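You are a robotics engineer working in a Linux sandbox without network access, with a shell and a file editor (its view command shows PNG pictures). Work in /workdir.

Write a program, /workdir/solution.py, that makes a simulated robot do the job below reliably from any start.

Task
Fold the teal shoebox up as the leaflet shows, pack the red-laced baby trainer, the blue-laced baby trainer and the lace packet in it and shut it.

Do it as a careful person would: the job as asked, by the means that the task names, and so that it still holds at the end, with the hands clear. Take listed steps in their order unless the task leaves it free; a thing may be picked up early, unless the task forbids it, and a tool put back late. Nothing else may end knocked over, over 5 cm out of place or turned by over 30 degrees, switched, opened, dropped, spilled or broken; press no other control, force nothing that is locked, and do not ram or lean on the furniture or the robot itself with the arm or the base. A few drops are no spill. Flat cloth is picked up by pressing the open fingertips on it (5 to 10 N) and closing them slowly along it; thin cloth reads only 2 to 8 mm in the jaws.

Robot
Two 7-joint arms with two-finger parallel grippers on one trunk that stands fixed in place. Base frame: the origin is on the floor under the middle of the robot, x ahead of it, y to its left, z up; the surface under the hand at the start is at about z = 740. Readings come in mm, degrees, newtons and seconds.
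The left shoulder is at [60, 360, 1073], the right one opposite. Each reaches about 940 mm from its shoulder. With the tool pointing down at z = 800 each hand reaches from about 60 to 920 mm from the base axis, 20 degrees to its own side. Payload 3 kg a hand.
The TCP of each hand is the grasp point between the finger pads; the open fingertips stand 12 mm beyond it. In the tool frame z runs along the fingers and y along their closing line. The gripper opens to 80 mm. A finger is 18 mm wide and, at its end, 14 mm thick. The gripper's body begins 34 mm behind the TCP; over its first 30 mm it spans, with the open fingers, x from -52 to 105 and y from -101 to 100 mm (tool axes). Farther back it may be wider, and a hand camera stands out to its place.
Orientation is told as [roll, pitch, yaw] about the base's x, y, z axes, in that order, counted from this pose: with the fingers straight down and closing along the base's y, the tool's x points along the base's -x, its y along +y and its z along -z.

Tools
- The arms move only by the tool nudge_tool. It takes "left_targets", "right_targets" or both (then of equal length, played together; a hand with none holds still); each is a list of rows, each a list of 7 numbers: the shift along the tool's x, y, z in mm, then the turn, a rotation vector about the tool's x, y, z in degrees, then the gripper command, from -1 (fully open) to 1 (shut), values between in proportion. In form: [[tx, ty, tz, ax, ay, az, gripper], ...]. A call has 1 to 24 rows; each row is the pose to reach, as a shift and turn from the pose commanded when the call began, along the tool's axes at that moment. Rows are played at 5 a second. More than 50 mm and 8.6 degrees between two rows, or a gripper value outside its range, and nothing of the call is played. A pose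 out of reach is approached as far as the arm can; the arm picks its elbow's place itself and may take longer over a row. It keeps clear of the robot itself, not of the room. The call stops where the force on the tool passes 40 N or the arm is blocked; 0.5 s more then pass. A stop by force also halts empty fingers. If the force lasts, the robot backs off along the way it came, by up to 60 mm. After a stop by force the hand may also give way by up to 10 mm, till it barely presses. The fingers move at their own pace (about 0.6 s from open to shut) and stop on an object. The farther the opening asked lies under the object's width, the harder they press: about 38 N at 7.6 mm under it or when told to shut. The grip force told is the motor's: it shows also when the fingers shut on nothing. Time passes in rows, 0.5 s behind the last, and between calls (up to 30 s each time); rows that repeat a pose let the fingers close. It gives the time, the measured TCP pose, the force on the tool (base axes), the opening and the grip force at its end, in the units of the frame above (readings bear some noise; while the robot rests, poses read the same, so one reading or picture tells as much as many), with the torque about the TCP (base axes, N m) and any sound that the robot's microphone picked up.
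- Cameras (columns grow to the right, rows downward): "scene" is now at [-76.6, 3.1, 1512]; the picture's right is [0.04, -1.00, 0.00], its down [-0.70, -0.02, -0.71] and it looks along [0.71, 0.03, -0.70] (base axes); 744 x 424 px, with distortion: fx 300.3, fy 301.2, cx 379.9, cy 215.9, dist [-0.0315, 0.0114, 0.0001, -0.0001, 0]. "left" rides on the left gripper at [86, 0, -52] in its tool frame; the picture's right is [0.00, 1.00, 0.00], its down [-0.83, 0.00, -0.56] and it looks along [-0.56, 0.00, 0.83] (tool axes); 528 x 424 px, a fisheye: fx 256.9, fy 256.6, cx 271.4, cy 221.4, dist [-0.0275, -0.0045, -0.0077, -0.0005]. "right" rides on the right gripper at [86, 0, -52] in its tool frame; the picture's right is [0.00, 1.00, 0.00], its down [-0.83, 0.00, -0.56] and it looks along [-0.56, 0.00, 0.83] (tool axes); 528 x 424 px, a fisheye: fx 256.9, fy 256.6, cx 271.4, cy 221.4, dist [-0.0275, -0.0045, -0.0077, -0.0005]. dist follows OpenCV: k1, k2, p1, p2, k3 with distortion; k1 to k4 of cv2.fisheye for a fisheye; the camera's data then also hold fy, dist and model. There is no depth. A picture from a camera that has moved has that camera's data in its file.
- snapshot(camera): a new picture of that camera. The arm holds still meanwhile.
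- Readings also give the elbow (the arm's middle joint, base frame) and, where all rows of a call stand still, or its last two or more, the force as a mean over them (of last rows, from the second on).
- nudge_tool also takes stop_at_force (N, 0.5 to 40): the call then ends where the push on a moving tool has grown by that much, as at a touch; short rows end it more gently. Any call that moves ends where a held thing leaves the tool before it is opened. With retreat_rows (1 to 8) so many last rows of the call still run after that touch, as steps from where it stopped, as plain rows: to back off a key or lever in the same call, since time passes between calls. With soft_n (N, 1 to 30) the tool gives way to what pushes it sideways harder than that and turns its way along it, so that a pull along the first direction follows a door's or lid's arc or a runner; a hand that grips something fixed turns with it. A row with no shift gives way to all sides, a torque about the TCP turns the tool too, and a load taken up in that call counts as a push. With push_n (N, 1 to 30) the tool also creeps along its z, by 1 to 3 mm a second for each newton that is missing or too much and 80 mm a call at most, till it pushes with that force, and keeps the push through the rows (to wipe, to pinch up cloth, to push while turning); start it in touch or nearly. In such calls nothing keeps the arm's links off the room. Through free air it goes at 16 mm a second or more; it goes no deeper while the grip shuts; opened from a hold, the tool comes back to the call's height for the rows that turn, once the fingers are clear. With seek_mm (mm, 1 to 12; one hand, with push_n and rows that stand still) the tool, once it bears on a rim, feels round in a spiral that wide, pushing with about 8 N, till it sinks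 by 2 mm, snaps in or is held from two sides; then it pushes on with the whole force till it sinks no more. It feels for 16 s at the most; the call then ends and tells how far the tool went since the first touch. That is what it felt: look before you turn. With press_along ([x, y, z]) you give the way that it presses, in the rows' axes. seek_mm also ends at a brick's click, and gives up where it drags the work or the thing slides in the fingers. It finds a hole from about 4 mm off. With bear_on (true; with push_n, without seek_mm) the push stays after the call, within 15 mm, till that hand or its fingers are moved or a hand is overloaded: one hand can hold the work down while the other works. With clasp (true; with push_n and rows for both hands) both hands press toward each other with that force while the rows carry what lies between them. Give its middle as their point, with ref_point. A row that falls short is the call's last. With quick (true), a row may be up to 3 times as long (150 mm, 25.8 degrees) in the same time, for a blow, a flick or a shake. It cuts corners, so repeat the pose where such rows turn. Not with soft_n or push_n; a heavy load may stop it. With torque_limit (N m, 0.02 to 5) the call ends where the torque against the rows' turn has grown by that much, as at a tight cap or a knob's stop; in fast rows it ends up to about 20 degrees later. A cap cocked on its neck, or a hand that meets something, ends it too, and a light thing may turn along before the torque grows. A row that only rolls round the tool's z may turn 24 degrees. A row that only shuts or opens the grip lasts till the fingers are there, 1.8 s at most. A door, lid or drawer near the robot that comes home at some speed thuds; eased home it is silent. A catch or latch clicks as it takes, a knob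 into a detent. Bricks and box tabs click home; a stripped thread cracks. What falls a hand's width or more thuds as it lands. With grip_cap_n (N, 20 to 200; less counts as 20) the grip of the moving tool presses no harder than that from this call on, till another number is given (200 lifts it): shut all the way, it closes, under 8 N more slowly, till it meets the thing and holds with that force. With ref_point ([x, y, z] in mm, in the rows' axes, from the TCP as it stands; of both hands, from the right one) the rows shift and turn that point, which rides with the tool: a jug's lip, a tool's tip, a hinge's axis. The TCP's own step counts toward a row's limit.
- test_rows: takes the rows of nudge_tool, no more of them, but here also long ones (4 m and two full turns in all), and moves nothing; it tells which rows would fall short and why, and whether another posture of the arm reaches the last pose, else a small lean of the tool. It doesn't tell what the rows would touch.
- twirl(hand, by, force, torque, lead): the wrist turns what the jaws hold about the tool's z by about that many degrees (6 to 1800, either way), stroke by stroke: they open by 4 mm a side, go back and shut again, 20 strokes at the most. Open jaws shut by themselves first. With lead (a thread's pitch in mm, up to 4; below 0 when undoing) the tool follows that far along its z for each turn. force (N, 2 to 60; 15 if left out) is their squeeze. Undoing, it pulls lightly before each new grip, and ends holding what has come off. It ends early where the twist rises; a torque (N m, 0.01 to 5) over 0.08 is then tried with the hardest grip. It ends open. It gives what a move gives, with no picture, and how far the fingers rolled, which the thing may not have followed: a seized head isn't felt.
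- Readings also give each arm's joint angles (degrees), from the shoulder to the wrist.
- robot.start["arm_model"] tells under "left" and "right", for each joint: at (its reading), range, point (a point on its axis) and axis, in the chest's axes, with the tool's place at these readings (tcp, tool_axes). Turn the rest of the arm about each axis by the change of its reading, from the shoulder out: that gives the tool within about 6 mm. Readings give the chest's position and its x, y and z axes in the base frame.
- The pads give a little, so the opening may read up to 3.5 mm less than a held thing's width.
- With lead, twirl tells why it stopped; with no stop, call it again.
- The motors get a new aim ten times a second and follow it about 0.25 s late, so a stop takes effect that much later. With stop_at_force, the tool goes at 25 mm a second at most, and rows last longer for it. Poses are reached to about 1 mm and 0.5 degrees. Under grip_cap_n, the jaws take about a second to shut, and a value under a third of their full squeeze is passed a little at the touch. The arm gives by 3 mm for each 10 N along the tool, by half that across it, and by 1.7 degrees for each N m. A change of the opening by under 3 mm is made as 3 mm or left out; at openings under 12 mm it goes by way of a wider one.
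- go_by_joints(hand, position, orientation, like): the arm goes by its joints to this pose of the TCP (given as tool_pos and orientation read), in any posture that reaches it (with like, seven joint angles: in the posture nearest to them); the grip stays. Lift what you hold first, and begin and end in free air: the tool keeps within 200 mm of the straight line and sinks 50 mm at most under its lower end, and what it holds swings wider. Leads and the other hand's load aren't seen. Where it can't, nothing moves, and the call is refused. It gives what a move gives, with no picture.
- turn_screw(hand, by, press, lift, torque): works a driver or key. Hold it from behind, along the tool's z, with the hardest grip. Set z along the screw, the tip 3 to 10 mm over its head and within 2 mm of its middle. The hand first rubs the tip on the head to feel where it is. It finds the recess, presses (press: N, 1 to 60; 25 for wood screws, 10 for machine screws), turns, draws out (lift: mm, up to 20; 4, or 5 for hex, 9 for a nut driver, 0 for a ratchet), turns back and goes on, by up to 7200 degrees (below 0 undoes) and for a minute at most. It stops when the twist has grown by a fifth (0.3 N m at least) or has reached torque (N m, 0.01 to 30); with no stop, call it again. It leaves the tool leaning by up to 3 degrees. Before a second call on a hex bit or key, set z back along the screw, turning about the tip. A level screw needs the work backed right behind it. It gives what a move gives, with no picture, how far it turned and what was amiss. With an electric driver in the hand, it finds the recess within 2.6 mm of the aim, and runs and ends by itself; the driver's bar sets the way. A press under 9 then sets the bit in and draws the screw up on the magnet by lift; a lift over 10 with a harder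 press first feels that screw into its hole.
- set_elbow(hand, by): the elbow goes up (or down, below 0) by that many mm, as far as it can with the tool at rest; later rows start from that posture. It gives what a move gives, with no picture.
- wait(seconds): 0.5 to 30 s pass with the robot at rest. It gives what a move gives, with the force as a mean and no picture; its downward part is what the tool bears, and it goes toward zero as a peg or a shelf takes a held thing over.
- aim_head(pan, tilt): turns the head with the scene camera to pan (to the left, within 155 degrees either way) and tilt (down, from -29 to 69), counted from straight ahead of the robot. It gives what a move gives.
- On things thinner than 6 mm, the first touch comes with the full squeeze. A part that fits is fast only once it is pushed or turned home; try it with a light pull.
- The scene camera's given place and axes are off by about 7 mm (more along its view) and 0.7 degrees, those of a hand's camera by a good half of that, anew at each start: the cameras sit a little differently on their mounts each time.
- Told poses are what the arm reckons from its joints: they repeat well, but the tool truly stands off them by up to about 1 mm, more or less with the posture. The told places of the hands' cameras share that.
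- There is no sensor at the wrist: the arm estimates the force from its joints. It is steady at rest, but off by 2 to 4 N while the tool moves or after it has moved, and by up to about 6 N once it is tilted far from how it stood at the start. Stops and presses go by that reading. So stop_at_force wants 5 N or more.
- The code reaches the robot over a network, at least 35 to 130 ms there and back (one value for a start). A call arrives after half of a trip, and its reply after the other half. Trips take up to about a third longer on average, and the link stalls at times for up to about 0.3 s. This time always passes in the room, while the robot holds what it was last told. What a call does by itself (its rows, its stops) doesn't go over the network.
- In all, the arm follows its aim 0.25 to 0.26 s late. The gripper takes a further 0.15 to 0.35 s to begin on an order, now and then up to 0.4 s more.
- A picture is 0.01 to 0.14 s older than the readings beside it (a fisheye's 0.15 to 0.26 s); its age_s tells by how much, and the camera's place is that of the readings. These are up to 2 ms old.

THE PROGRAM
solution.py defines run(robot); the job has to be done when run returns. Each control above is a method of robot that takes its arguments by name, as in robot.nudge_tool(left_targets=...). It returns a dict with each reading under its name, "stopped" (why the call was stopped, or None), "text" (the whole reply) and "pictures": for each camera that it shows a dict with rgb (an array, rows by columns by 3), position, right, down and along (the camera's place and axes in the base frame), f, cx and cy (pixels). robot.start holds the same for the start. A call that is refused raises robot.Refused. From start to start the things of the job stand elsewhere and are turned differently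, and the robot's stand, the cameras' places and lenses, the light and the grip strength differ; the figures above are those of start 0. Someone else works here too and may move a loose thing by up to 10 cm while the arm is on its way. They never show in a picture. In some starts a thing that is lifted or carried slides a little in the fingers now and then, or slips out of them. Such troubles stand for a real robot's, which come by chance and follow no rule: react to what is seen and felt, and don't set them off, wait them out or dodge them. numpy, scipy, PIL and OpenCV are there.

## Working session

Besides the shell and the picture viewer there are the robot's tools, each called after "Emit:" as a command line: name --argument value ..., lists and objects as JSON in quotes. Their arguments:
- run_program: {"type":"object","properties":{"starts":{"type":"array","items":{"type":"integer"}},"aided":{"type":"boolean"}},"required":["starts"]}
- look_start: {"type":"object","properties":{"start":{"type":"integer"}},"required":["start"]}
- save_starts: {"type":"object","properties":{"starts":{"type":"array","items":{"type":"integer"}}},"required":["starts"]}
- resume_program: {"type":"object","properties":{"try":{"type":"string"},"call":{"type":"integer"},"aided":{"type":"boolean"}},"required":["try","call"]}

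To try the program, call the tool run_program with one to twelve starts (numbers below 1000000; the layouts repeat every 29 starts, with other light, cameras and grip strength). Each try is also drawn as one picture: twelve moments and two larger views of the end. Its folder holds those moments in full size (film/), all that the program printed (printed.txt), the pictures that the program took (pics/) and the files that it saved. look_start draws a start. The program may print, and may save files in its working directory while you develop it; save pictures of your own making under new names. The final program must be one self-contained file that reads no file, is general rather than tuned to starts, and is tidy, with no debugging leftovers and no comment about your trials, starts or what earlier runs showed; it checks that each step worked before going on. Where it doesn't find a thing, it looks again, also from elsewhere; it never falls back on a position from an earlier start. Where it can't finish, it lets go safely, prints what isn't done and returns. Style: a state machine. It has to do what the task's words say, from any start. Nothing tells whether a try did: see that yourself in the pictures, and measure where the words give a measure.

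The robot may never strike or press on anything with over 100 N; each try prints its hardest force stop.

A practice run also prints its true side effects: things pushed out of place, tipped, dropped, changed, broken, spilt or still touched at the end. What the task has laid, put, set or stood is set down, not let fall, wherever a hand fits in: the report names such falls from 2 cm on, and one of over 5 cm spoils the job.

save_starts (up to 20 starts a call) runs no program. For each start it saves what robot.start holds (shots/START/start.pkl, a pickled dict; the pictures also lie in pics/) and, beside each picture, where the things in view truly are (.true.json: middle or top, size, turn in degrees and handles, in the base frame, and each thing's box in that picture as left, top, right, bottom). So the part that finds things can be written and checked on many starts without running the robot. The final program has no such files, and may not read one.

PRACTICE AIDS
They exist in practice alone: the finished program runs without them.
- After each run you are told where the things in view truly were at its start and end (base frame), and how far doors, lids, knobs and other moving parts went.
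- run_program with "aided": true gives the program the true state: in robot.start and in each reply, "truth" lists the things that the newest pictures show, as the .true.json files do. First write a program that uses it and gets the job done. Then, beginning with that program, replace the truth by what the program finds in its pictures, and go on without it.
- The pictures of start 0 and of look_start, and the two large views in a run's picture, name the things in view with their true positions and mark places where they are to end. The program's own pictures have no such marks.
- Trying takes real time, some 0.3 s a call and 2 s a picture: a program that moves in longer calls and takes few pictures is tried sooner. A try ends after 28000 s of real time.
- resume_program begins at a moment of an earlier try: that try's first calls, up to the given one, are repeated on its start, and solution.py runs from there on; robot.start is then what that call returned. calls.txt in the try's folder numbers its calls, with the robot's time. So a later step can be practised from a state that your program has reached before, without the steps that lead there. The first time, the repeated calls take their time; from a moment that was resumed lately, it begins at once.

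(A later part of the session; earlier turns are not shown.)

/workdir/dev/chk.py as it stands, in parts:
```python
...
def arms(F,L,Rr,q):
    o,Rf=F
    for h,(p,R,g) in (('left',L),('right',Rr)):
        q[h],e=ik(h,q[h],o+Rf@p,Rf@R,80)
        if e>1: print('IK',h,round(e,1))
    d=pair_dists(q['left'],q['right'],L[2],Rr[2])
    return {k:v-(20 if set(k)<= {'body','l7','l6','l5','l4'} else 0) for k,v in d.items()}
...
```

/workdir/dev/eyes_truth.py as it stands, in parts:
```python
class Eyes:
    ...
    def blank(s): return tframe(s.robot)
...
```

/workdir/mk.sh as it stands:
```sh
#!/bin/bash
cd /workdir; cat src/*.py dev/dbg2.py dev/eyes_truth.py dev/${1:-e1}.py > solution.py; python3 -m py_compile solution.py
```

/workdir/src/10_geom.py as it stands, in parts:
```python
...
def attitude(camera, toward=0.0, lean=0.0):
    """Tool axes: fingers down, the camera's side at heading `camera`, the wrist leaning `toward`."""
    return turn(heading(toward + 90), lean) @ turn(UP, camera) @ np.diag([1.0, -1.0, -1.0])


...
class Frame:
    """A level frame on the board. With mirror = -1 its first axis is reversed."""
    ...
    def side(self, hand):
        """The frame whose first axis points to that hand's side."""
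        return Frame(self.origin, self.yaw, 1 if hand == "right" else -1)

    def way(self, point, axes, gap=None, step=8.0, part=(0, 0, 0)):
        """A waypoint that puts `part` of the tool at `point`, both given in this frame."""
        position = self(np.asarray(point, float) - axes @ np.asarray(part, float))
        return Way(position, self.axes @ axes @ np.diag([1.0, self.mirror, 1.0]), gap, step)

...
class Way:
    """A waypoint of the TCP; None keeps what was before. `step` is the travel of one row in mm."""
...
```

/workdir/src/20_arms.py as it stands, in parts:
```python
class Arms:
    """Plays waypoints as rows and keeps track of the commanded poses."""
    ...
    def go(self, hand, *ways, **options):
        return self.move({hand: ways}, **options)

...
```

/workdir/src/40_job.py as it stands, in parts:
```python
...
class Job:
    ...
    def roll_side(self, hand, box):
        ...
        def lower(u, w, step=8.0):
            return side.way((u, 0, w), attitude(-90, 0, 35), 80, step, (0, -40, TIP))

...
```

```bash
cd /workdir && cat src/40_job.py dev/dbg2.py dev/eyes_truth.py dev/e1.py
```

```text
DRAG_SPOTS = [(176, 0), (-176, 0), (40, -84), (-40, -84), (30, 248), (-30, 248),
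              (101, 175), (-101, 175), (108, -80), (-108, -80)]
HUB = np.array([0.0, 50.0, 0.0])


class Job:
    def __init__(self, robot):
        self.robot = robot
        self.arms = Arms(robot)
        self.eyes = Eyes(robot, self.arms)

    def press(self, hand, box, point, axes, posture, gap=0.0, force=25.0):
        """Hold the card down with the fingertips."""
        arms, point = self.arms, np.array([*point, CARD])
        arms.swing(hand, box.touch(point + 110 * UP, axes, -UP, gap, 40), posture)
        arms.go(hand, box.touch(point + 6 * UP, axes, -UP, gap, 22), box.touch(point - 3 * UP, axes, -UP, gap, 4))
        self.bear(hand, force)

    def bear(self, hand, force):
        """Sink the hand, which is about in touch, till it bears down with that force."""
        arms = self.arms
        for _ in range(4):
            lacking = force - arms.force(hand)[2]
            if abs(lacking) < 3:
                return
            arms.go(hand, arms.shift(hand, -UP * np.clip(lacking / 4.5, -3, 3.5)))

    def stroke(self, box, goal):
        """One drag of the flat blank toward `goal`, with a fingertip of each hand pressed on it."""
        arms, edge = self.arms, self.eyes.edge
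        spots = [box((u, v, 0)) for u, v in DRAG_SPOTS]
        twist, travel = wrap(goal.yaw - box.yaw), goal(HUB) - box(HUB)

        def slide(point, share):
            arm = point - box(HUB)
            return (turn(UP, twist * share) @ arm - arm + travel * share) / 0.72

        share = min(1.0, 65 / max(np.linalg.norm(slide(point, 0.1)) * 10 for point in spots))
        spots = [p for p in spots if min(edge.local(p + k * slide(p, share))[0] for k in (0, 0.9)) > 15]
        ends = {"left": max(spots, key=lambda p: p[1]), "right": min(spots, key=lambda p: p[1])}
        ways = {hand: slide(point, share) for hand, point in ends.items()}
        starts = {hand: ends[hand] - 0.15 * ways[hand] + (CARD + TIP) * UP for hand in HANDS}
        facing = {"left": attitude(145), "right": attitude(215)}
        arms.move({hand: [Way(starts[hand] + 70 * UP, facing[hand], 0), Way(starts[hand] + 4 * UP, step=20),
                          Way(starts[hand] - 3 * UP, step=4)] for hand in HANDS})
        paths = {}
        for hand in HANDS:
            start = np.array([*starts[hand][:2], arms.position(hand)[2] - 2.5])
            end = start + ways[hand]
            paths[hand] = [Way(start), Way(end, step=np.linalg.norm(ways[hand]) / 8 + 0.01), Way(),
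                           Way(end + 10 * UP, step=4), Way(end + 130 * UP)]
        arms.move(paths)

    def drag_to(self, goal_for, near, straight):
        for _ in range(25):
            box = self.eyes.blank()
            goal = goal_for(box)
            if np.linalg.norm(goal(HUB) - box(HUB)) < near and abs(wrap(goal.yaw - box.yaw)) < straight:
                return box
            self.stroke(box, goal)
        raise Trouble("the blank does not follow the fingertips")

    def place_blank(self):
        """Bring the blank to the table's edge, its lid to the left and its near side jutting out."""
        edge = self.eyes.edge
        box = self.eyes.blank()
        hub = edge((135, 0, 0))

        def about(yaw):
            return Frame(hub - turn(UP, yaw) @ HUB, yaw)

        if abs(wrap(box.yaw - edge.yaw)) > 12:
            self.drag_to(lambda now: about(now.yaw), 25, 180)
            self.drag_to(lambda now: about(edge.yaw), 40, 8)
        self.drag_to(lambda now: Frame(edge((32, -30, 0)), edge.yaw), 3.5, 1.2)

    def let_go(self, hand, box, away):
        arms = self.arms
        arms.go(hand, arms.shift(hand, 12 * UP), arms.shift(hand, box.axes @ away, 35))

    def hold_far_side(self, hand, box):
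        """Press the far side flap down, clear of the sweep of the ears and the wings."""
        posture = (6, 60, 41, 68, -24, 79, -136) if hand == "left" else (7, 49, 27, 80, -11, 72, -146)
        self.press(hand, box, (186, 0), attitude(0, 0, 20), posture, gap=60)

    def fold_front(self):
        arms = self.arms
        box = self.eyes.blank()
        hook, push = attitude(-90, -90, 30), attitude(-90, -90, 25)
        under = (0, 0.7, 0.7)
        arms.swing("right", box.touch((-80, -130, 70), hook, under), (25, 0, 0, 158, 82, 24, -136))
        self.press("left", box, (25, 20), attitude(70, 70, 24), (-20, 45, 55, 128, -30, 22, -60))

        def along(angle, u):
            point, normal = spot({"front": angle}, "front", u, -100)
            return box.touch(point, blend(hook, push, (angle - 50) / 40), normal)

        lift = [box.touch(spot({"front": angle}, "front", -80, -113)[0] + (0, 7, -12), hook, under, step=6)
                for angle in range(0, 61, 10)]
        arms.go("right", box.touch((-80, -130, 10), hook, under, step=25), box.touch((-80, -130, -17), hook, under),
                box.touch((-80, -106, -17), hook, under, step=5), *lift,
                *(along(angle, -66) for angle in (*range(70, 121, 10), 125)))
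        self.log('125','right')
        arms.go("right", *(along(angle, -66) for angle in range(115, 59, -10)), box.touch((-66, -115, 40), push, (0, 1, 0)),
                box.way((0, -170, 150), push, step=30))
        self.let_go("left", box, (40, 150, 150))

    def fold_back(self):
        arms = self.arms
        box = self.eyes.blank()
        under = (0, -0.7, 0.7)

        def at(u, v, w, lean, step=10.0):
            return box.touch((u, v, w), attitude(90, 90, lean), under, step=step)

        def along(angle):
            point, normal = spot({"back": angle}, "back", np.interp(angle, (95, 130), (50, 20)), 102)
            return box.touch(point, attitude(90, 90, np.interp(angle, (95, 120), (42, 25))), normal)

        arms.swing("left", at(-73, 295, 70, 30, 40), (11, -3, 0, 163, 67, 30, -139))
        self.hold_far_side("right", box)
        arms.go("left", at(-73, 292, 10, 30, 25), at(-73, 292, -17, 30), at(-73, 266, -17, 30, 5), at(-73, 263, 15, 35, 6),
                at(-68, 250, 45, 52))
        arms.go("left", at(-35, 243, 62, 50), at(0, 235, 76, 55), at(55, 212, 98, 65), at(55, 182, 108, 69),
                at(55, 146, 112, 70), at(55, 100, 90, 63), at(55, 72, 66, 52), along(95),
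                *map(along, (*range(105, 146, 10), 152)))
        self.log('152','left')
        goal = along(160).position[2]
        for _ in range(6):
            above = arms.position("left")[2] - goal
            if above < 0.7 or arms.force("left")[2] > 28:
                break
            arms.go("left", arms.shift("left", -UP * min(3, 1.5 * above)))
            self.log('above %.1f'%above,'left')
        arms.go("left", *map(along, range(150, 89, -10)), at(50, 95, 52, 45), at(50, 160, 130, 30, 30))
        self.let_go("right", box, (30, -120, 180))

    def holding(self, box, hand, lift=0.0, gap=0.0, step=8.0, out=0.0, roll=0.0):
        """The pose in which that hand pinches the front wall near its own end; `roll` tips the box over that end."""
        tip, pivot = turn((0, 1, 0), roll), np.array([85.5, 0, 0])
        point = pivot + tip @ (np.array([58, -56 - out, 43 + lift]) - pivot)
        return box.side(hand).way(point, tip @ attitude(0, 0, 26), gap, step)

    def pinch_front(self, hand, box, posture=(35, 10, -8, 143, 62, 30, -100)):
        arms = self.arms
        arms.swing(hand, self.holding(box, hand, 90, 60, 40, 45), posture)
        arms.go(hand, self.holding(box, hand, 35, 60, 25, 18), self.holding(box, hand, -4, 60, 10, 14),
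                self.holding(box, hand, 0, 14, 3, 1), self.holding(box, hand))
        arms.go(hand, Way(), Way())

    def leave_front(self, hand, box):
        self.arms.go(hand, self.holding(box, hand, 0, 56, 8, 10), Way(), self.holding(box, hand, 40, 56, 15, 16),
                     box.side(hand).way((200, -90, 150), attitude(0), 56, 40))

    def turn_box(self):
        arms, edge = self.arms, self.eyes.edge
        box = self.eyes.blank()
        arms.go("left", box.way((60, 330, 200), attitude(110), step=45))
        self.pinch_front("right", box, (30, 30, 0, 120, 15, 48, -160))
        self.log('pinched')
        goal = Frame(edge((105, 100, 0)), edge.yaw - 90)
        arms.go("right", *(self.holding(Frame(box.origin + (goal.origin - box.origin) * min(1, 2 * share),
                                              box.yaw + wrap(goal.yaw - box.yaw) * share), "right", step=14)
                           for share in np.linspace(0, 1, 13)[1:]))
        self.leave_front("right", goal)
        return goal

    def fold_ears(self, hand, box):
        arms, side, holder = self.arms, box.side(hand), OTHER[hand]

        def tip(u, v, w, camera, lean, gap, step=8.0, toward=0):
            """The pad of the finger that is nearer to the lid, or to the side once the hand has turned."""
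            return side.way((u, v, w), attitude(camera, toward, lean), gap, step, (0, -gap / 2, TIP))

        arms.swing(hand, tip(200, 88, 110, 0, 32, 80, toward=-18), (-5, 15, 12, 135, 58, 40, -125))
        self.press(holder, box.side(holder), (184, 0), attitude(0, 0, 6), (0, 20, 25, 128, -10, 30, -65), gap=60)
        arms.go(hand, tip(175, 88, 36, 0, 32, 80, 25, -18), tip(128, 86, 30, 0, 32, 80, 10, -18),
                tip(129, 70, 15, 0, 29, 80), tip(127, 46, 14, 0, 29, 80))
        self.log('15')
        arms.go(hand, tip(117, 30, 15, -10, 29, 60))
        self.log('48')
        arms.go(hand, tip(105, 21, 17, -40, 26, 50), tip(92, 19, 20, -70, 18, 50), tip(74, 20, 22, -85, 8, 50))
        self.log('110')
        arms.go(hand, tip(56, 29, 21, -90, 0, 50), tip(49, 46, 21, -90, 0, 50))
        self.log('162')
        arms.go(hand, tip(46, 26, 22, -90, 0, 50), tip(42, 6, 26, -90, 0, 50), tip(45, -20, 85, -90, 0, 50, 20),
                tip(120, -80, 90, -40, 15, 70, 30), tip(134, -115, 75, 0, 30, 70, 30), tip(132, -112, 18, 0, 30, 70, 20),
                tip(126, -56, 18, 0, 30, 70))
        self.log('35')
        arms.go(hand, tip(114, -38, 18, 0, 30, 70), tip(96, -28, 22, 0, 25, 70), tip(77, -26, 26, 0, 18, 55), tip(60, -31, 27, 0, 12, 45))
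        self.log('130')
        arms.go(hand, tip(56, -42, 26, 0, 12, 28, 4), tip(55, -52, 24, 0, 12, 14, 4), tip(55, -56, 24, 0, 12, 6, 3), Way())
        self.log('175')
        arms.go(hand, tip(54, -45, 24, 0, 12, 50), Way(), tip(50, -45, 85, 0, 12, 50, 15), tip(200, -40, 150, 0, 20, 50, 40))
        self.let_go(holder, box.side(holder), (40, -30, 130))
        self.log('ears',hand)

    def right_back_wall(self, hand, box):
        """Stand the back wall up again by pushing the lid's wing from behind."""
        arms, side = self.arms, box.side(hand)

        def tip(u, v, w, step=10.0):
            return side.way((u, v, w), attitude(0, 0, 33), 0, step, (0, 0, TIP))

        arms.swing(hand, tip(200, 160, 130), (-5, 15, 12, 135, 58, 40, -125))
        arms.go(hand, tip(112, 150, 108, 20), tip(112, 110, 115))
        arms.go(hand, tip(112, 58, 116))
        arms.go(hand, tip(112, 115, 116), tip(200, 115, 130, 25))
        self.log('righted')

    def roll_side(self, hand, box):
        arms, side, holder = self.arms, box.side(hand), OTHER[hand]

        def lower(u, w, step=8.0):
            return side.way((u, 0, w), attitude(-90, 0, 35), 80, step, (0, -40, TIP))

        def upper(u, w, step=8.0):
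            return side.way((u, 0, w), attitude(-90, 0, 25), 48, step, (0, 24 + FINGER, TIP))

        def over(outer, inner, lean, gap, reach=38, step=8.0):
            point, normal = spot({"Rout": outer, "Rtop": inner / 2, "Rin": inner / 2}, "Rin", 147.7 + reach, 0)
            return side.touch(point, attitude(-90, 0, lean), normal, gap, step, 1)

        arms.swing(hand, lower(270, 130), (-20, 12, 38, 143, 48, 34, -42))
        arms.go(holder, self.holding(box, holder, roll=10, step=2))
        self.log('rolled')
        arms.go(hand, lower(228, 50, 25), lower(222, 23), lower(190, 23))
        arms.move({holder: [self.holding(box, holder, step=1)], hand: [lower(184, 27, 1.5)]})
        self.log('hooked',hand)
        arms.go(hand, lower(172, 48), lower(155, 66), lower(120, 88))
        self.log('55,35',hand)
        arms.go(hand, lower(79, 90), lower(52, 78))
        self.log('90,70',hand)
        arms.go(hand, lower(79, 92, 15), lower(120, 92, 15), lower(160, 92, 15), lower(185, 125, 20),
                upper(185, 130, 25), upper(175, 75, 20))
        self.log('between',hand)
        arms.go(hand, upper(135, 82), over(60, 38, 25, 48), over(75, 50, 25, 48), over(90, 70, 25, 48))
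        self.log('90,70',hand)
        arms.go(hand, over(91, 90, 25, 48), over(91, 110, 22, 46))
        self.log('90,110',hand)
        arms.go(hand, over(90, 125, 17, 40, step=3), over(90, 140, 12, 32, step=3))
        self.log('90,140',hand)
        arms.go(hand, side.way((78, 0, 36), attitude(-90, 0, 4), 18, 2), Way())
        self.log('18',hand)
        arms.go(hand, side.way((83, 0, 35), attitude(-90), 0, 2), Way(), Way())
        self.log('shut',hand); print(arms.reading['text'][-200:])
        arms.go(hand, Way(gap=24), Way(), side.way((83, 0, 85), attitude(-90), 24, 15),
                side.way((220, -40, 160), attitude(-60), step=40))
        self.leave_front(holder, box)
        self.log('side',hand)


import sys, pickle, json
sys.path.insert(0,'/workdir/dev')
SHORTN = {'teal shoebox ':'', 'left':'L','right':'R','front':'F','back':'B',' wall':'w',' ear':'e','outer':'out','inner':'in',' ':''}
def short(n):
    for a,b in SHORTN.items(): n=n.replace(a,b)
    return n
def truth(robot,cams=('scene',)):
    T={}
    for c in cams: T.update({t['name']: t for t in robot.snapshot(camera=c).get('truth',[])})
    return T
def tell(robot, tag='', cams=('scene',)):
    T=truth(robot,cams); b=T.get('teal shoebox')
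    print('>>',tag, (b['centre'],b['yaw'],b['tilt']) if b else None, ' '.join(f"{short(n)}={t['now']:.0f}" for n,t in sorted(T.items()) if 'now' in t and abs(t['now'])>1.6))
    return T
def show(A,tag=''):
    print(tag,'t',A.reading['t'],*[f"| {h[0]} e{np.round(A.position(h)-A.aim[h][0],1).tolist()} F{A.force(h).round().astype(int).tolist()} g{A.gap(h):.1f}" for h in HANDS])
def joints(A):
    print('q',*[np.round(A.reading[h+'_joint angles']).astype(int).tolist() for h in HANDS])
def tframe(robot,cams=('right','left','scene')):
    for c in cams:
        b=truth(robot,(c,)).get('teal shoebox')
        if b: return Frame([*b['centre'][:2],746],b['yaw'])
def short_state(A):
    return 't%.0f '%A.reading['t']+' '.join(f"{h[0]}F{A.force(h).round().astype(int).tolist()}g{A.gap(h):.0f}".replace(' ','') for h in HANDS if np.abs(A.force(h)).max()>4.5 or abs(A.gap(h)-A.opening[h])>1)


class Eyes:
    EDGES={}
    def __init__(s,robot,arms):
        s.robot=robot; s.arms=arms; s.edge=Frame([EDGE_X,0,746],0)
    def blank(s): return tframe(s.robot)
def _log(s,tag,*cams):
    tell(s.robot,tag+" "+short_state(s.arms),cams or ("scene",))
Job.log=_log
_move=Arms.move
def _move2(s,paths,**o):
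    want={h:s.poses(h,w) for h,w in paths.items()}
    try: return _move(s,paths,**o)
    except Trouble as e:
        print('TROUBLE',e); joints(s); show(s)
        for h,P in want.items():
            i=int(np.argmin([np.linalg.norm(p[0]-s.position(h)) for p in P]))
            print(h,'near row',i,'of',len(P),s.position(h), s.robot.test_rows(**{h+'_targets':s.rows(h,P[i+1:i+3] or P[-1:])})['text'][:260])
        raise
Arms.move=_move2


EDGE_X=396
def run(robot):
    J=Job(robot); log=J.log; quiet=lambda *a:None; J.log=quiet
    J.turn_box(); J.log=log; log('turned')
    J.fold_ears('left',J.eyes.blank())
    J.log=quiet
    J.fold_ears('right',J.eyes.blank()); log('ears')
    box=J.eyes.blank()
    J.pinch_front('left',box)
    J.right_back_wall('right',box); log('righted')
```

Emit:
resume_program --try "032_start8" --call 77 --aided true

```text
start 8: the program ran to its end; ended at 264 s after 66 calls; force stops 0; side effects: baby box front is still touched; picture: runs/033_start8/film.png
truly, at the start (base frame, mm): teal shoebox middle [541.0, 43.0, 747.0], turned -90.0 degrees; red-laced baby trainer middle [655.0, 284.0, 766.0], turned -127.0 degrees; teal shoebox inside top [545.0, 43.0, 748.0], turned -90.0 degrees; blue-laced baby trainer middle [715.0, -229.0, 766.0], turned -158.0 degrees; lace packet middle [492.0, -322.0, 755.0], turned -6.0 degrees; teal shoebox left wall top middle [540.0, 188.0, 747.0], turned to -0.0 degrees (shut 90.0, open 0.0); teal shoebox left outer wall middle [540.0, 157.0, 747.0], turned to 0.0 degrees (shut 90.0, open 0.0); teal shoebox left inner wall middle [540.0, 219.0, 747.0], turned to -0.0 degrees (shut 90.0, open 0.0); teal shoebox left back ear middle [623.0, 151.0, 747.0], turned to 0.0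 degrees (shut 90.0, open 0.0); teal shoebox left front ear middle [457.0, 151.0, 747.0], turned to -0.0 degrees (shut 90.0, open 0.0); teal shoebox right inner wall middle [542.0, -133.0, 747.0], turned to -0.0 degrees (shut 90.0, open 0.0); teal shoebox right wall top middle [541.0, -102.0, 747.0], turned to -0.0 degrees (shut 90.0, open 0.0); teal shoebox back wall middle [625.0, 43.0, 747.0], turned to -0.0 degrees (shut 90.0, open 0.0); packing kit board middle [616.0, 43.0, 743.0], turned -90.0 degrees; teal shoebox left lid wing middle [710.0, 143.0, 747.0], turned to 0.0 degrees (shut 90.0, open 0.0); teal shoebox right outer wall middle [541.0, -71.0, 747.0], turned to 0.0 degrees (shut 90.0, open 0.0)
truly, at the end (base frame, mm): teal shoebox middle [494.0, 102.0, 747.0], turned -90.0 degrees; red-laced baby trainer middle [656.0, 284.0, 766.0], turned -127.0 degrees; teal shoebox inside top [498.0, 102.0, 748.0], turned -90.0 degrees; blue-laced baby trainer middle [715.0, -229.0, 766.0], turned -158.0 degrees; lace packet middle [492.0, -322.0, 755.0], turned -6.0 degrees; teal shoebox left front ear middle [463.0, 185.0, 774.0], turned to 91.8 degrees (shut 90.0, open 0.0); teal shoebox front wall middle [438.0, 102.0, 775.0], turned to 90.2 degrees (shut 90.0, open 0.0); teal shoebox left outer wall middle [494.0, 217.0, 747.0], turned to 0.1 degrees (shut 90.0, open 0.0); teal shoebox left back ear middle [527.0, 188.0, 775.0], turned to 83.9 degrees (shut 90.0, open 0.0); teal shoebox left wall top middle [494.0, 248.0, 747.0], turned to -0.1 degrees (shut 90.0, open 0.0); teal shoebox back wall middle [551.0, 102.0, 776.0], turned to 87.6 degrees (shut 90.0, open 0.0); teal shoebox right lid wing middle [550.0, 4.0, 861.0], turned to 1.5 degrees (shut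 90.0, open 0.0); teal shoebox left inner wall middle [494.0, 278.0, 747.0], turned to 0.1 degrees (shut 90.0, open 0.0); teal shoebox left lid wing middle [551.0, 201.0, 861.0], turned to 0.0 degrees (shut 90.0, open 0.0); teal shoebox right front ear middle [463.0, 19.0, 774.0], turned to 90.8 degrees (shut 90.0, open 0.0); teal shoebox lid middle [551.0, 102.0, 859.0], turned to 4.6 degrees (shut 90.0, open 0.0)
truly, parts that move: teal shoebox left wall top turns from 90 (shut) to 0 (open) degrees: -0 at the start, -0.1 to 1 on the way, -0.1 at the end; teal shoebox left outer wall turns from 90 (shut) to 0 (open) degrees: 0 at the start, -3.5 to 0.6 on the way, 0.1 at the end; teal shoebox left inner wall turns from 90 (shut) to 0 (open) degrees: -0 at the start, -0 to 1.6 on the way, 0.1 at the end; teal shoebox left back ear turns from 90 (shut) to 0 (open) degrees: 0 at the start, -32.5 to 163.5 on the way, 83.9 at the end; teal shoebox left front ear turns from 90 (shut) to 0 (open) degrees: -0 at the start, -0 to 172 on the way, 91.8 at the end; teal shoebox right inner wall turns from 90 (shut) to 0 (open) degrees: -0 at the start, -0 to 1.1 on the way, 0.3 at the end; teal shoebox right wall top turns from 90 (shut) to 0 (open) degrees: -0 at the start, -0.2 to 0.8 on the way, 0.3 at the end; teal shoebox back wall turns from 90 (shut) to 0 (open) degrees: -0 at the start, -0 to 155.3 on the way, 87.6 at the end
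>> turned t159  ([500.0, 102.0, 747.0], -90.0, 0) LBe=-13
>> 15 t175 rF[-4,-3,23]g60 ([500.0, 102.0, 747.0], -90.0, 0) LBe=20 RBe=-14
>> 48 t177 rF[-4,-3,23]g60 ([500.0, 102.0, 747.0], -90.0, 0) LBe=47 RBe=-14
>> 110 t181 rF[-4,-4,23]g60 ([500.0, 102.0, 747.0], -90.0, 0) Bw=77 Fw=63 LBe=111 RBe=-14
>> 162 t182 rF[-4,-1,23]g60 ([501.0, 102.0, 748.0], -90.0, 1) Bw=60 Fw=63 LBe=164 lid=3 RBe=-12 Routw=-2
>> 35 t191 rF[-3,-1,23]g60 ([501.0, 102.0, 747.0], -90.0, 0) Fw=85 LBe=84 LFe=26 RBe=-11
>> 130 t194 rF[-3,0,22]g60 ([501.0, 102.0, 747.0], -90.0, 0) Fw=67 LBe=84 LFe=136 RBe=-11
>> 175 t196 lF[1,0,2]g7 rF[-3,-1,23]g60 ([498.0, 102.0, 748.0], -89.0, 1) Fw=88 LBe=84 LFe=172 RBe=-11 Routw=-3
>> ears t202  ([498.0, 102.0, 747.0], -89.0, 0) LFe=92 RBe=-11
>> ears t244  ([495.0, 101.0, 747.0], -90.0, 0) LBe=84 LFe=92 RBe=83 RFe=91
>> righted t264 lF[-3,1,5]g2 ([494.0, 102.0, 747.0], -90.0, 0) Bw=88 Fw=90 LBe=84 LFe=92 lid=5 RFe=91
```

```bash
cd /workdir && tail -5 runs/033_start8/calls.txt && cat > dev/e1.py <<'E'


EDGE_X=396
def run(robot):
    J=Job(robot); log=J.log; quiet=lambda *a:None
    J.arms.opening['left']=0
    box=J.eyes.blank()
    J.roll_side('right',box)
E
./mk.sh e1
```

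```text
139 256.9 s nudge_tool
140 259.5 s nudge_tool
141 261.3 s nudge_tool
142 263.9 s nudge_tool
143 264.0 s snapshot
```

View /workdir/runs/033_start8/film.png

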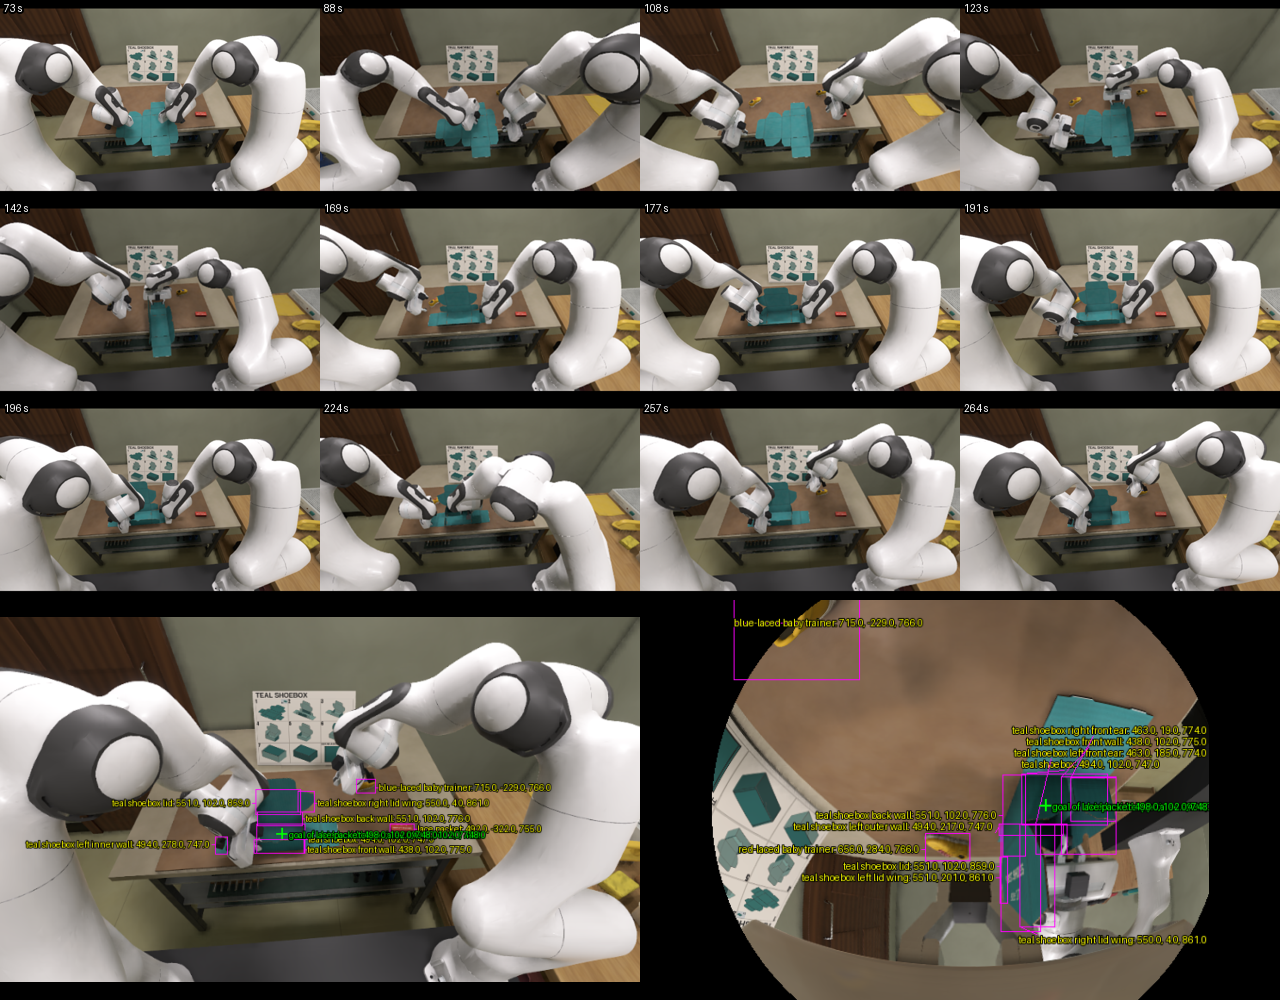

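Emit:
resume_program --try "033_start8" --call 142 --aided true

```text
start 8: the program ran to its end; ended at 302 s after 27 calls; force stops 0; side effects: none; picture: runs/034_start8/film.png
truly, at the start (base frame, mm): teal shoebox middle [541.0, 43.0, 747.0], turned -90.0 degrees; red-laced baby trainer middle [655.0, 284.0, 766.0], turned -127.0 degrees; teal shoebox inside top [545.0, 43.0, 748.0], turned -90.0 degrees; blue-laced baby trainer middle [715.0, -229.0, 766.0], turned -158.0 degrees; lace packet middle [492.0, -322.0, 755.0], turned -6.0 degrees; teal shoebox left wall top middle [540.0, 188.0, 747.0], turned to -0.0 degrees (shut 90.0, open 0.0); teal shoebox left outer wall middle [540.0, 157.0, 747.0], turned to 0.0 degrees (shut 90.0, open 0.0); teal shoebox left inner wall middle [540.0, 219.0, 747.0], turned to -0.0 degrees (shut 90.0, open 0.0); teal shoebox left back ear middle [623.0, 151.0, 747.0], turned to 0.0 degrees (shut 90.0, open 0.0); teal shoebox left front ear middle [457.0, 151.0, 747.0], turned to -0.0 degrees (shut 90.0, open 0.0); teal shoebox right inner wall middle [542.0, -133.0, 747.0], turned to -0.0 degrees (shut 90.0, open 0.0); teal shoebox right wall top middle [541.0, -102.0, 747.0], turned to -0.0 degrees (shut 90.0, open 0.0); teal shoebox back wall middle [625.0, 43.0, 747.0], turned to -0.0 degrees (shut 90.0, open 0.0); packing kit board middle [616.0, 43.0, 743.0], turned -90.0 degrees; teal shoebox left lid wing middle [710.0, 143.0, 747.0], turned to 0.0 degrees (shut 90.0, open 0.0); teal shoebox right outer wall middle [541.0, -71.0, 747.0], turned to 0.0 degrees (shut 90.0, open 0.0)
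truly, at the end (base frame, mm): teal shoebox middle [495.0, 103.0, 747.0], turned -90.0 degrees; red-laced baby trainer middle [656.0, 284.0, 766.0], turned -127.0 degrees; teal shoebox inside top [499.0, 103.0, 748.0], turned -90.0 degrees; blue-laced baby trainer middle [716.0, -229.0, 766.0], turned -158.0 degrees; lace packet middle [492.0, -322.0, 755.0], turned -6.0 degrees; teal shoebox right lid wing middle [557.0, 4.0, 860.0], turned to 1.5 degrees (shut 90.0, open 0.0); teal shoebox left inner wall middle [495.0, 279.0, 748.0], turned to 0.1 degrees (shut 90.0, open 0.0); teal shoebox right wall top middle [495.0, 19.0, 805.0], turned to 73.2 degrees (shut 90.0, open 0.0); teal shoebox left front ear middle [463.0, 186.0, 774.0], turned to 91.7 degrees (shut 90.0, open 0.0); teal shoebox left wall top middle [495.0, 248.0, 748.0], turned to -0.1 degrees (shut 90.0, open 0.0); teal shoebox left lid wing middle [557.0, 202.0, 860.0], turned to 0.0 degrees (shut 90.0, open 0.0); teal shoebox right front ear middle [463.0, 20.0, 774.0], turned to 89.5 degrees (shut 90.0, open 0.0); teal shoebox right outer wall middle [495.0, 17.0, 776.0], turned to 89.7 degrees (shut 90.0, open 0.0); teal shoebox left outer wall middle [495.0, 218.0, 747.0], turned to 0.8 degrees (shut 90.0, open 0.0); teal shoebox right inner wall middle [495.0, 22.0, 777.0], turned to 105.6 degrees (shut 90.0, open 0.0); teal shoebox right back ear middle [529.0, 20.0, 776.0], turned to 89.5 degrees (shut 90.0, open 0.0)
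truly, parts that move: teal shoebox left wall top turns from 90 (shut) to 0 (open) degrees: -0 at the start, -0.1 to 1 on the way, -0.1 at the end; teal shoebox left outer wall turns from 90 (shut) to 0 (open) degrees: 0 at the start, -3.5 to 9.9 on the way, 0.8 at the end; teal shoebox left inner wall turns from 90 (shut) to 0 (open) degrees: -0 at the start, -0 to 1.6 on the way, 0.1 at the end; teal shoebox left back ear turns from 90 (shut) to 0 (open) degrees: 0 at the start, -13.9 to 163.5 on the way, 83.8 at the end; teal shoebox left front ear turns from 90 (shut) to 0 (open) degrees: -0 at the start, -0 to 172 on the way, 91.7 at the end; teal shoebox right inner wall turns from 90 (shut) to 0 (open) degrees: -0 at the start, -0 to 105.6 on the way, 105.6 at the end; teal shoebox right wall top turns from 90 (shut) to 0 (open) degrees: -0 at the start, -0.1 to 93.2 on the way, 73.2 at the end; teal shoebox back wall turns from 90 (shut) to 0 (open) degrees: -0 at the start, -0 to 91.8 on the way, 84.7 at the end
>> rolled t269 lF[-2,-3,9]g2 ([495.0, 104.0, 762.0], -90.0, 10) Bw=87 Fw=90 LBe=84 LFe=92 Loutw=10 lid=4 RFe=91
>> hooked t275 lF[-2,4,8]g2 ([495.0, 104.0, 747.0], -90.0, 0) Bw=87 Fw=90 LBe=84 LFe=92 RBe=82 RFe=91 Rinw=6 Routw=14 Rwtop=7
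>> 55,35 t278 lF[-2,3,7]g2 ([495.0, 104.0, 747.0], -90.0, 0) Bw=84 Fw=90 LBe=84 LFe=92 lid=4 RBe=85 RFe=91 Rinw=6 Routw=63 Rwtop=7
>> 90,70 t281 lF[-2,4,8]g2 ([495.0, 104.0, 747.0], -90.0, 0) Bw=84 Fw=90 LBe=84 LFe=92 lid=4 RBe=91 RFe=91 Rinw=12 Routw=90 Rwtop=50
>> between t285 lF[-1,3,7]g2 ([495.0, 104.0, 747.0], -90.0, 0) Bw=84 Fw=90 LBe=84 LFe=92 RBe=83 RFe=91 Routw=45 Rwtop=22
>> 90,70 t290 lF[-2,3,8]g2 ([495.0, 104.0, 747.0], -90.0, 0) Bw=83 Fw=90 LBe=84 LFe=92 lid=4 RBe=90 RFe=91 Rinw=12 Routw=90 Rwtop=55
>> 90,110 t291 lF[-2,2,8]g2 ([495.0, 104.0, 747.0], -90.0, 0) Bw=83 Fw=90 LBe=84 LFe=92 lid=4 RBe=90 RFe=91 Rinw=31 Routw=90 Rwtop=78
>> 90,140 t293 lF[-1,3,6]g2 ([495.0, 104.0, 747.0], -90.0, 0) Bw=84 Fw=90 LBe=84 LFe=92 lid=4 RBe=90 RFe=91 Rinw=51 Routw=90 Rwtop=89
>> 18 t294 lF[-1,3,7]g2 ([495.0, 104.0, 747.0], -90.0, 0) Bw=85 Fw=90 LBe=84 LFe=92 RBe=89 RFe=90 Rinw=70 Routw=89 Rwtop=93
>> shut t296 lF[0,2,6]g2 rF[2,1,2]g6 ([495.0, 103.0, 747.0], -90.0, 0) Bw=85 Fw=90 LBe=84 LFe=92 RBe=90 RFe=90 Rinw=105 Routw=90 Rwtop=75
right joints allow a turn about the tool's z of: [90.0, -290.0]
chest position: [-0.1, -0.0, 1073.1]
chest axes: [[1.0, 0.0, 0.0001], [0.0, 1.0, 0.0], [-0.0001, 0.0, 1.0]]
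head pan, tilt: [-4.5, 47.0]
>> side t302  ([495.0, 103.0, 747.0], -90.0, 0) Fw=90 LBe=84 LFe=92 RBe=90 RFe=90 Rinw=106 Routw=90 Rwtop=73
```

View /workdir/runs/034_start8/film.png

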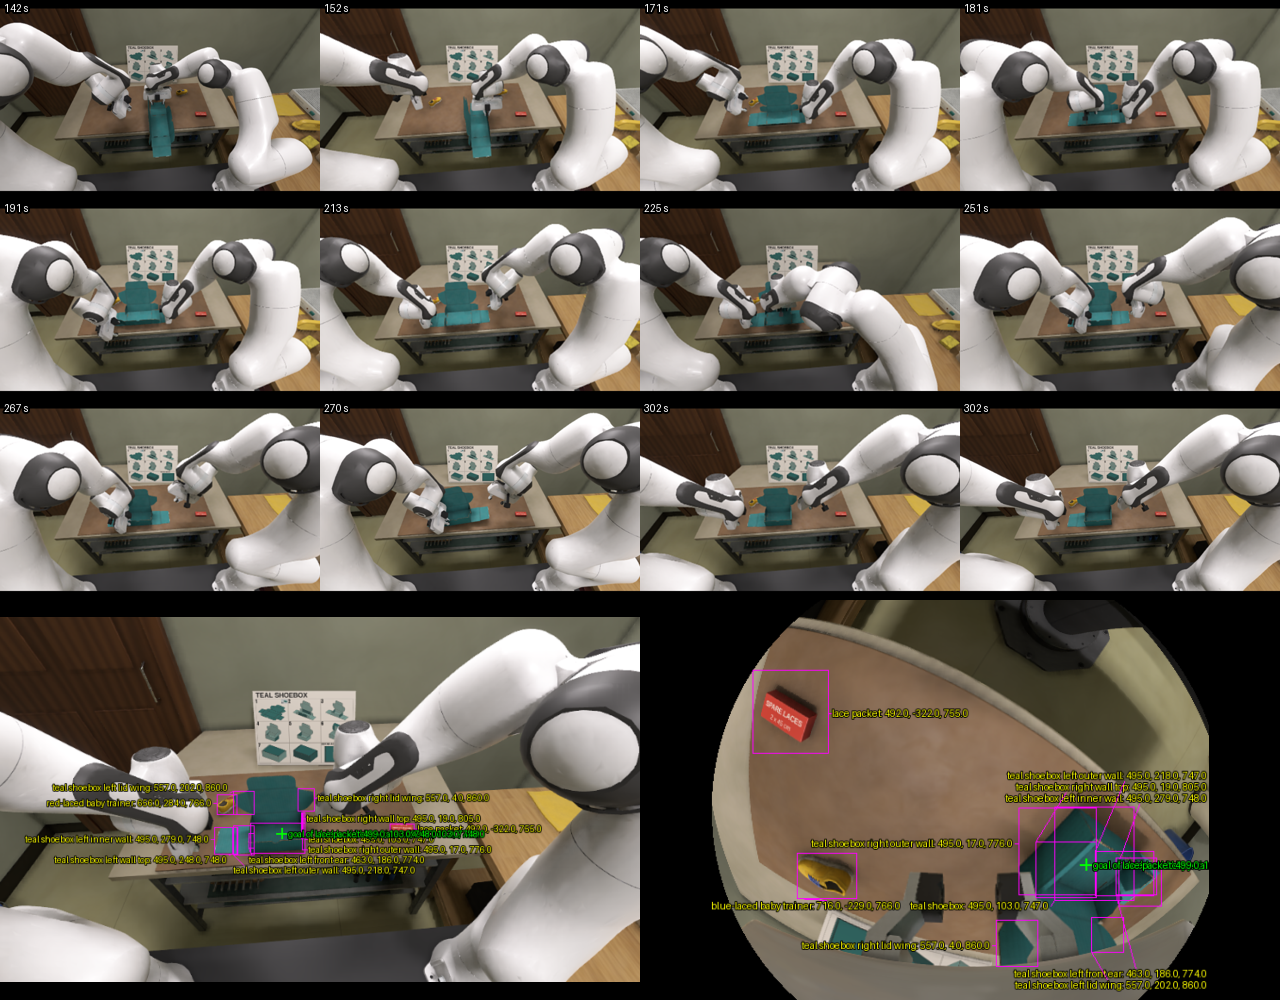

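```bash
cd /workdir && ls runs/034_start8 runs/034_start8/film; ls runs/034_start8/pics | tail -5; tail -28 runs/034_start8/calls.txt | tr '\n' ';'; grep -ril "click" runs/*/printed.txt; cat dev/fake.py dev/chk.py
```

```text
runs/034_start8:
calls.txt
film
film.png
pics
printed.txt
solution.py

runs/034_start8/film:
00_142s.png
01_152s.png
02_171s.png
03_181s.png
04_191s.png
05_213s.png
06_225s.png
07_251s.png
08_267s.png
09_270s.png
10_302s.png
11_302s.png
201_right.png
203_right.json
203_right.png
207_right.json
207_right.png
142 263.9 s nudge_tool;143 264.0 s snapshot;144 266.5 s go_by_joints;145 267.8 s nudge_tool;146 269.4 s nudge_tool;147 269.5 s snapshot;148 272.5 s nudge_tool;149 274.9 s nudge_tool;150 274.9 s snapshot;151 278.4 s nudge_tool;152 278.4 s snapshot;153 281.0 s nudge_tool;154 281.1 s snapshot;155 285.3 s nudge_tool;156 285.4 s snapshot;157 290.0 s nudge_tool;158 290.1 s snapshot;159 291.4 s nudge_tool;160 291.5 s snapshot;161 292.9 s nudge_tool;162 293.0 s snapshot;163 294.4 s nudge_tool;164 294.5 s snapshot;165 296.1 s nudge_tool;166 296.2 s snapshot;167 299.3 s nudge_tool;168 302.1 s nudge_tool;169 302.2 s snapshot;import glob,sys,pickle
exec(open('/workdir/dev/chk.py').read())
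M={}
exec(''.join(open(f).read() for f in sorted(glob.glob('/workdir/src/*.py')) if 'eyes' not in f),M)
R0=np.diag([-1.,1,-1])
from boxm import _hp
def lowest(p,R,g,xe):
    g=round(g/10)*10
    if g not in _hp: _hp[g]=[(b[0],box_pts(np.array(b[1],float),b[2],b[3],6)) for b in hand_boxes(g)]
    out=[]
    for n,P in _hp[g]:
        if n=='tip': continue
        X=P@R.T+p; out.append((np.minimum(np.maximum(X[:,2]-746,xe-X[:,0]),np.maximum(X[:,2]-740,xe-10-X[:,0])).min(),n))
    return min(out)
class Fake:
    class Refused(Exception): pass
    def __init__(s,xe=400,verbose=True):
        s.q={h:np.array(Q0[h],float) for h in Q0}; s.cmd={h:fk(h,s.q[h])[:2] for h in Q0}; s.g={h:80. for h in Q0}; s.xe=xe; s.t=0; s.v=verbose; s.reset(); s.start=s.read(); s.box=None; s.ang=None; s.skip=()
    def reset(s): s.w={}
    def worst(s,k,v,n=''):
        if k not in s.w or v<s.w[k][0]: s.w[k]=(v,n)
    def read(s):
        r={'stopped':None,'t':s.t,'text':''}
        for h in s.q:
            p,R=s.cmd[h]; r.update({h+'_tool_pos':p.tolist(),h+'_orientation':Rot.from_matrix(R@R0).as_euler('xyz',degrees=True).tolist(),h+'_finger_gap':s.g[h],h+'_contact_force':[0,0,0],h+'_joint angles':s.q[h].tolist()})
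        return r
    def check(s,hands):
        for h in hands:
            q=s.q[h]; m=np.minimum(q-LO,HI-q); s.worst('lim'+h[0],m.min(),f'q{m.argmin()+1}')
            t,R,P,A=fk(h,q); J=np.vstack([np.cross(A,t-P).T/300,A.T]); s.worst('sv'+h[0],100*np.linalg.svd(J)[1][-1])
            s.worst('tab'+h[0],*lowest(*s.cmd[h],s.g[h],s.xe))
        if s.ang is not None:
            for h in hands:
                p=s.box.local(s.cmd[h][0]); R=s.box.axes.T@s.cmd[h][1]
                if np.linalg.norm(p)<330:
                    o={k:v for k,v in clear(s.ang,p,R,round(s.g[h]/10)*10).items() if k[1]!='table' and not(k[0]=='finger' and k[1][1:] in s.skip)}
                    k=min(o,key=o.get); s.worst('tabbox'+h[0],o[k],'-'.join(k))
        s.worst('link',linkd(s.q['left'],s.q['right']))
        if np.linalg.norm(s.cmd['left'][0]-s.cmd['right'][0])<260:
            o=hh(*[(*s.cmd[h],round(s.g[h]/10)*10) for h in ('left','right')]); k=min(o,key=o.get); s.worst('hh',o[k],'-'.join(k))
    def nudge_tool(s,left_targets=None,right_targets=None,**kw):
        T={h:r for h,r in (('left',left_targets),('right',right_targets)) if r}; base=dict(s.cmd)
        for i in range(len(next(iter(T.values())))):
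            for h,rows in T.items():
                r=rows[i]; p0,Rb=base[h]; p=p0+Rb@np.array(r[:3]); R=Rb@Rot.from_rotvec(np.radians(r[3:6])).as_matrix()
                q,e=ik(h,s.q[h],p,R); s.worst('step'+h[0],-np.abs(q-s.q[h]).max()); s.q[h]=q; s.cmd[h]=(p,R); s.g[h]=(1-r[6])*40
                if e>1: s.worst('IK'+h[0],-e)
            s.t+=.2; s.check(T)
        return s.read()
    def go_by_joints(s,hand,position,orientation,like):
        p=np.array(position); R=Rot.from_euler('xyz',orientation,degrees=True).as_matrix()@R0
        q,e=ik(hand,like,p,R,100); s.q[hand]=q; s.cmd[hand]=(p,R)
        if s.v and np.abs(q-like).max()>12: print('   like',hand,list(like),'->',q.round().astype(int).tolist(),round(e))
        s.check([hand]); return s.read()
    def wait(s,seconds): return s.read()
    def report(s,tag=''):
        if s.v: print(tag,' '.join(f'{k}:{v:.0f}{n and "("+n+")"}' for k,(v,n) in s.w.items() if not(k[:3]=='lim' and v>20 or k[:2]=='sv' and v>12 or k[:3]=='tab' and v>15 or k[:4]=='step' and v>-12 or k=='hh' and v>40)),*[f"{h[0]}{swivel(h,s.q[h]):.0f}{s.q[h].round().astype(int).tolist()}".replace(' ','') for h in s.q])
        w=s.w; s.reset(); return w
def make(xe=400,box=None,verbose=True):
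    R=Fake(xe,verbose)
    class Eyes:
        def __init__(s,*a): s.edge=M['Frame']([xe,0,746],0); s.box=box or M['Frame']([xe+32,-30,746],0)
        def __getattr__(s,n): return lambda *a,**k: s.box
    M['Eyes']=Eyes; J=M['Job'](R); J.bear=lambda *a,**k:None; J.log=lambda tag,*a:R.report(tag); M['joints']=lambda *a:None
    return J,R
import sys; sys.path.insert(0,'/workdir/dev')
from boxm import *
from kin import *
Q0={h:AM[h]['at'] for h in AM}
def arms(F,L,Rr,q):
    o,Rf=F
    for h,(p,R,g) in (('left',L),('right',Rr)):
        q[h],e=ik(h,q[h],o+Rf@p,Rf@R,80)
        if e>1: print('IK',h,round(e,1))
    d=pair_dists(q['left'],q['right'],L[2],Rr[2])
    return {k:v-(20 if set(k)<= {'body','l7','l6','l5','l4'} else 0) for k,v in d.items()}
def tip(p,R,n,g=0): return (np.array(p,float)-R@support(R,n,g),R,g)
def nof(o,*names): return {k:v for k,v in o.items() if not(k[0]=='finger' and k[1] in names)}
DN=[0,0,-1]
def swivel(h,q):
    t,R,P,A=fk(h,q); S,E,W=P[1],P[3],P[5]; d=(W-S)/np.linalg.norm(W-S); up=np.array([0,0,1.])-d*d[2]; up/=np.linalg.norm(up)
    out=np.cross(up,d)*(1 if h=='left' else -1); e=E-S
    return np.degrees(np.arctan2(e@out,e@up))
def iks(h,q,p,R,sw,it=200):
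    q=np.array(q,float)
    for _ in range(it):
        t,Rt,P,Ax=fk(h,q); s=swivel(h,q)
        e=np.r_[(p-t)/300, Rot.from_matrix(R@Rt.T).as_rotvec(),np.radians(sw-s)]
        if np.linalg.norm(e)<1e-4: break
        g=[(swivel(h,q+np.eye(7)[i]*.1)-s)/.1 if i<4 else 0 for i in range(7)]
        J=np.vstack([np.cross(Ax,t-P).T/300,Ax.T,g]); e*=min(1,0.2/np.linalg.norm(e))
        q=q+np.degrees(J.T@np.linalg.solve(J@J.T+1e-4*np.eye(7),e))
    return q
from kin import capsules, sd_cap
LO,HI=np.array(AM['left']['range']).T
def postures(h,p,R,sws=(-25,0,20,40)):
    out=[]
    for seed in (Q0[h],[10,30,20,135,100,20,-130],[10,30,-20,135,-100,20,60],[10,30,20,135,0,30,-170]):
        q=ik(h,seed,p,R,60)[0]
        for sw in sws:
            q=iks(h,q,p,R,sw,25); r=q.copy(); r[4]=(r[4]+180)%360-180; r[6]=(r[6]+225)%360-225
            if np.linalg.norm(fk(h,r)[0]-p)<2 and abs(swivel(h,r)-sw)<1 and (r>LO).all() and (r<HI).all() and not any(np.abs(r-o).max()<3 for o in out): out.append(r)
    return out
def linkd(ql,qr):
    def C(h,q):
        t,R=fk(h,q)[:2]; return capsules(h,q)+[('l7',t-R[:,2]*160,t-R[:,2]*110,46),('b',t-R[:,2]*68-R[:,1]*75,t-R[:,2]*68+R[:,1]*75,30)]
    return min(sd_cap(np.linspace(a,b,12),c,d,s).min()-r for _,a,b,r in C('left',ql) for _,c,d,s in C('right',qr))
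def robust(F,L,Rr):
    o,Rf=F; A=postures('left',o+Rf@L[0],Rf@L[1]); B=postures('right',o+Rf@Rr[0],Rf@Rr[1])
    D=np.array([linkd(a,b) for a in A for b in B]); return (len(A),len(B),np.percentile(D,[0,25,50,100]).round().tolist() if len(D) else None)
```

```bash
cd /workdir && cat >> dev/eyes_truth.py <<'E'
_play=Arms.play
def _play2(s,part,o):
    r=_play(s,part,o)
    extra=[k for k in s.reading if 'sound' in k or 'hear' in k]
    for l in s.reading['text'].split('\n'):
        if any(w in l.lower() for w in ('sound','click','thud','heard')): print('   SOUND',l[:120],extra)
    return r
Arms.play=_play2
E
cat > dev/e1.py <<'E'


EDGE_X=396
def run(robot):
    J=Job(robot); log=J.log; quiet=lambda *a:None; arms=J.arms
    arms.opening['left']=0; arms.opening['right']=18
    box=Frame([495,104,746],-90); hand='right'; side=box.side(hand)
    arms.go(hand, side.way((81, 0, 29), attitude(-90), 14, 2), Way()); log('14')
    arms.go(hand, side.way((83, 0, 29), attitude(-90), 9, 2), Way(), Way()); log('9')
    arms.go(hand, side.way((83, 0, 29), attitude(-90), 0, 2), Way(), Way(),grip_cap_n=20); log('cap20')
    arms.go(hand, Way(gap=24), Way(), side.way((83, 0, 80), attitude(-90), 24, 15), side.way((83, 0, 76), attitude(0), 50, 15)); log('open')
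    arms.go(hand, side.way((83, 0, 71), attitude(0), 50, 2)); log('71')
    arms.go(hand, side.way((83, 0, 69), attitude(0), 50, 2)); log('69')
    arms.go(hand, side.way((83, 0, 67.5), attitude(0), 50, 2)); log('67.5')
    arms.go(hand, side.way((83, 0, 90), attitude(0), 50, 8)); log('off')
E
./mk.sh e1
```

```text
(no output)
```

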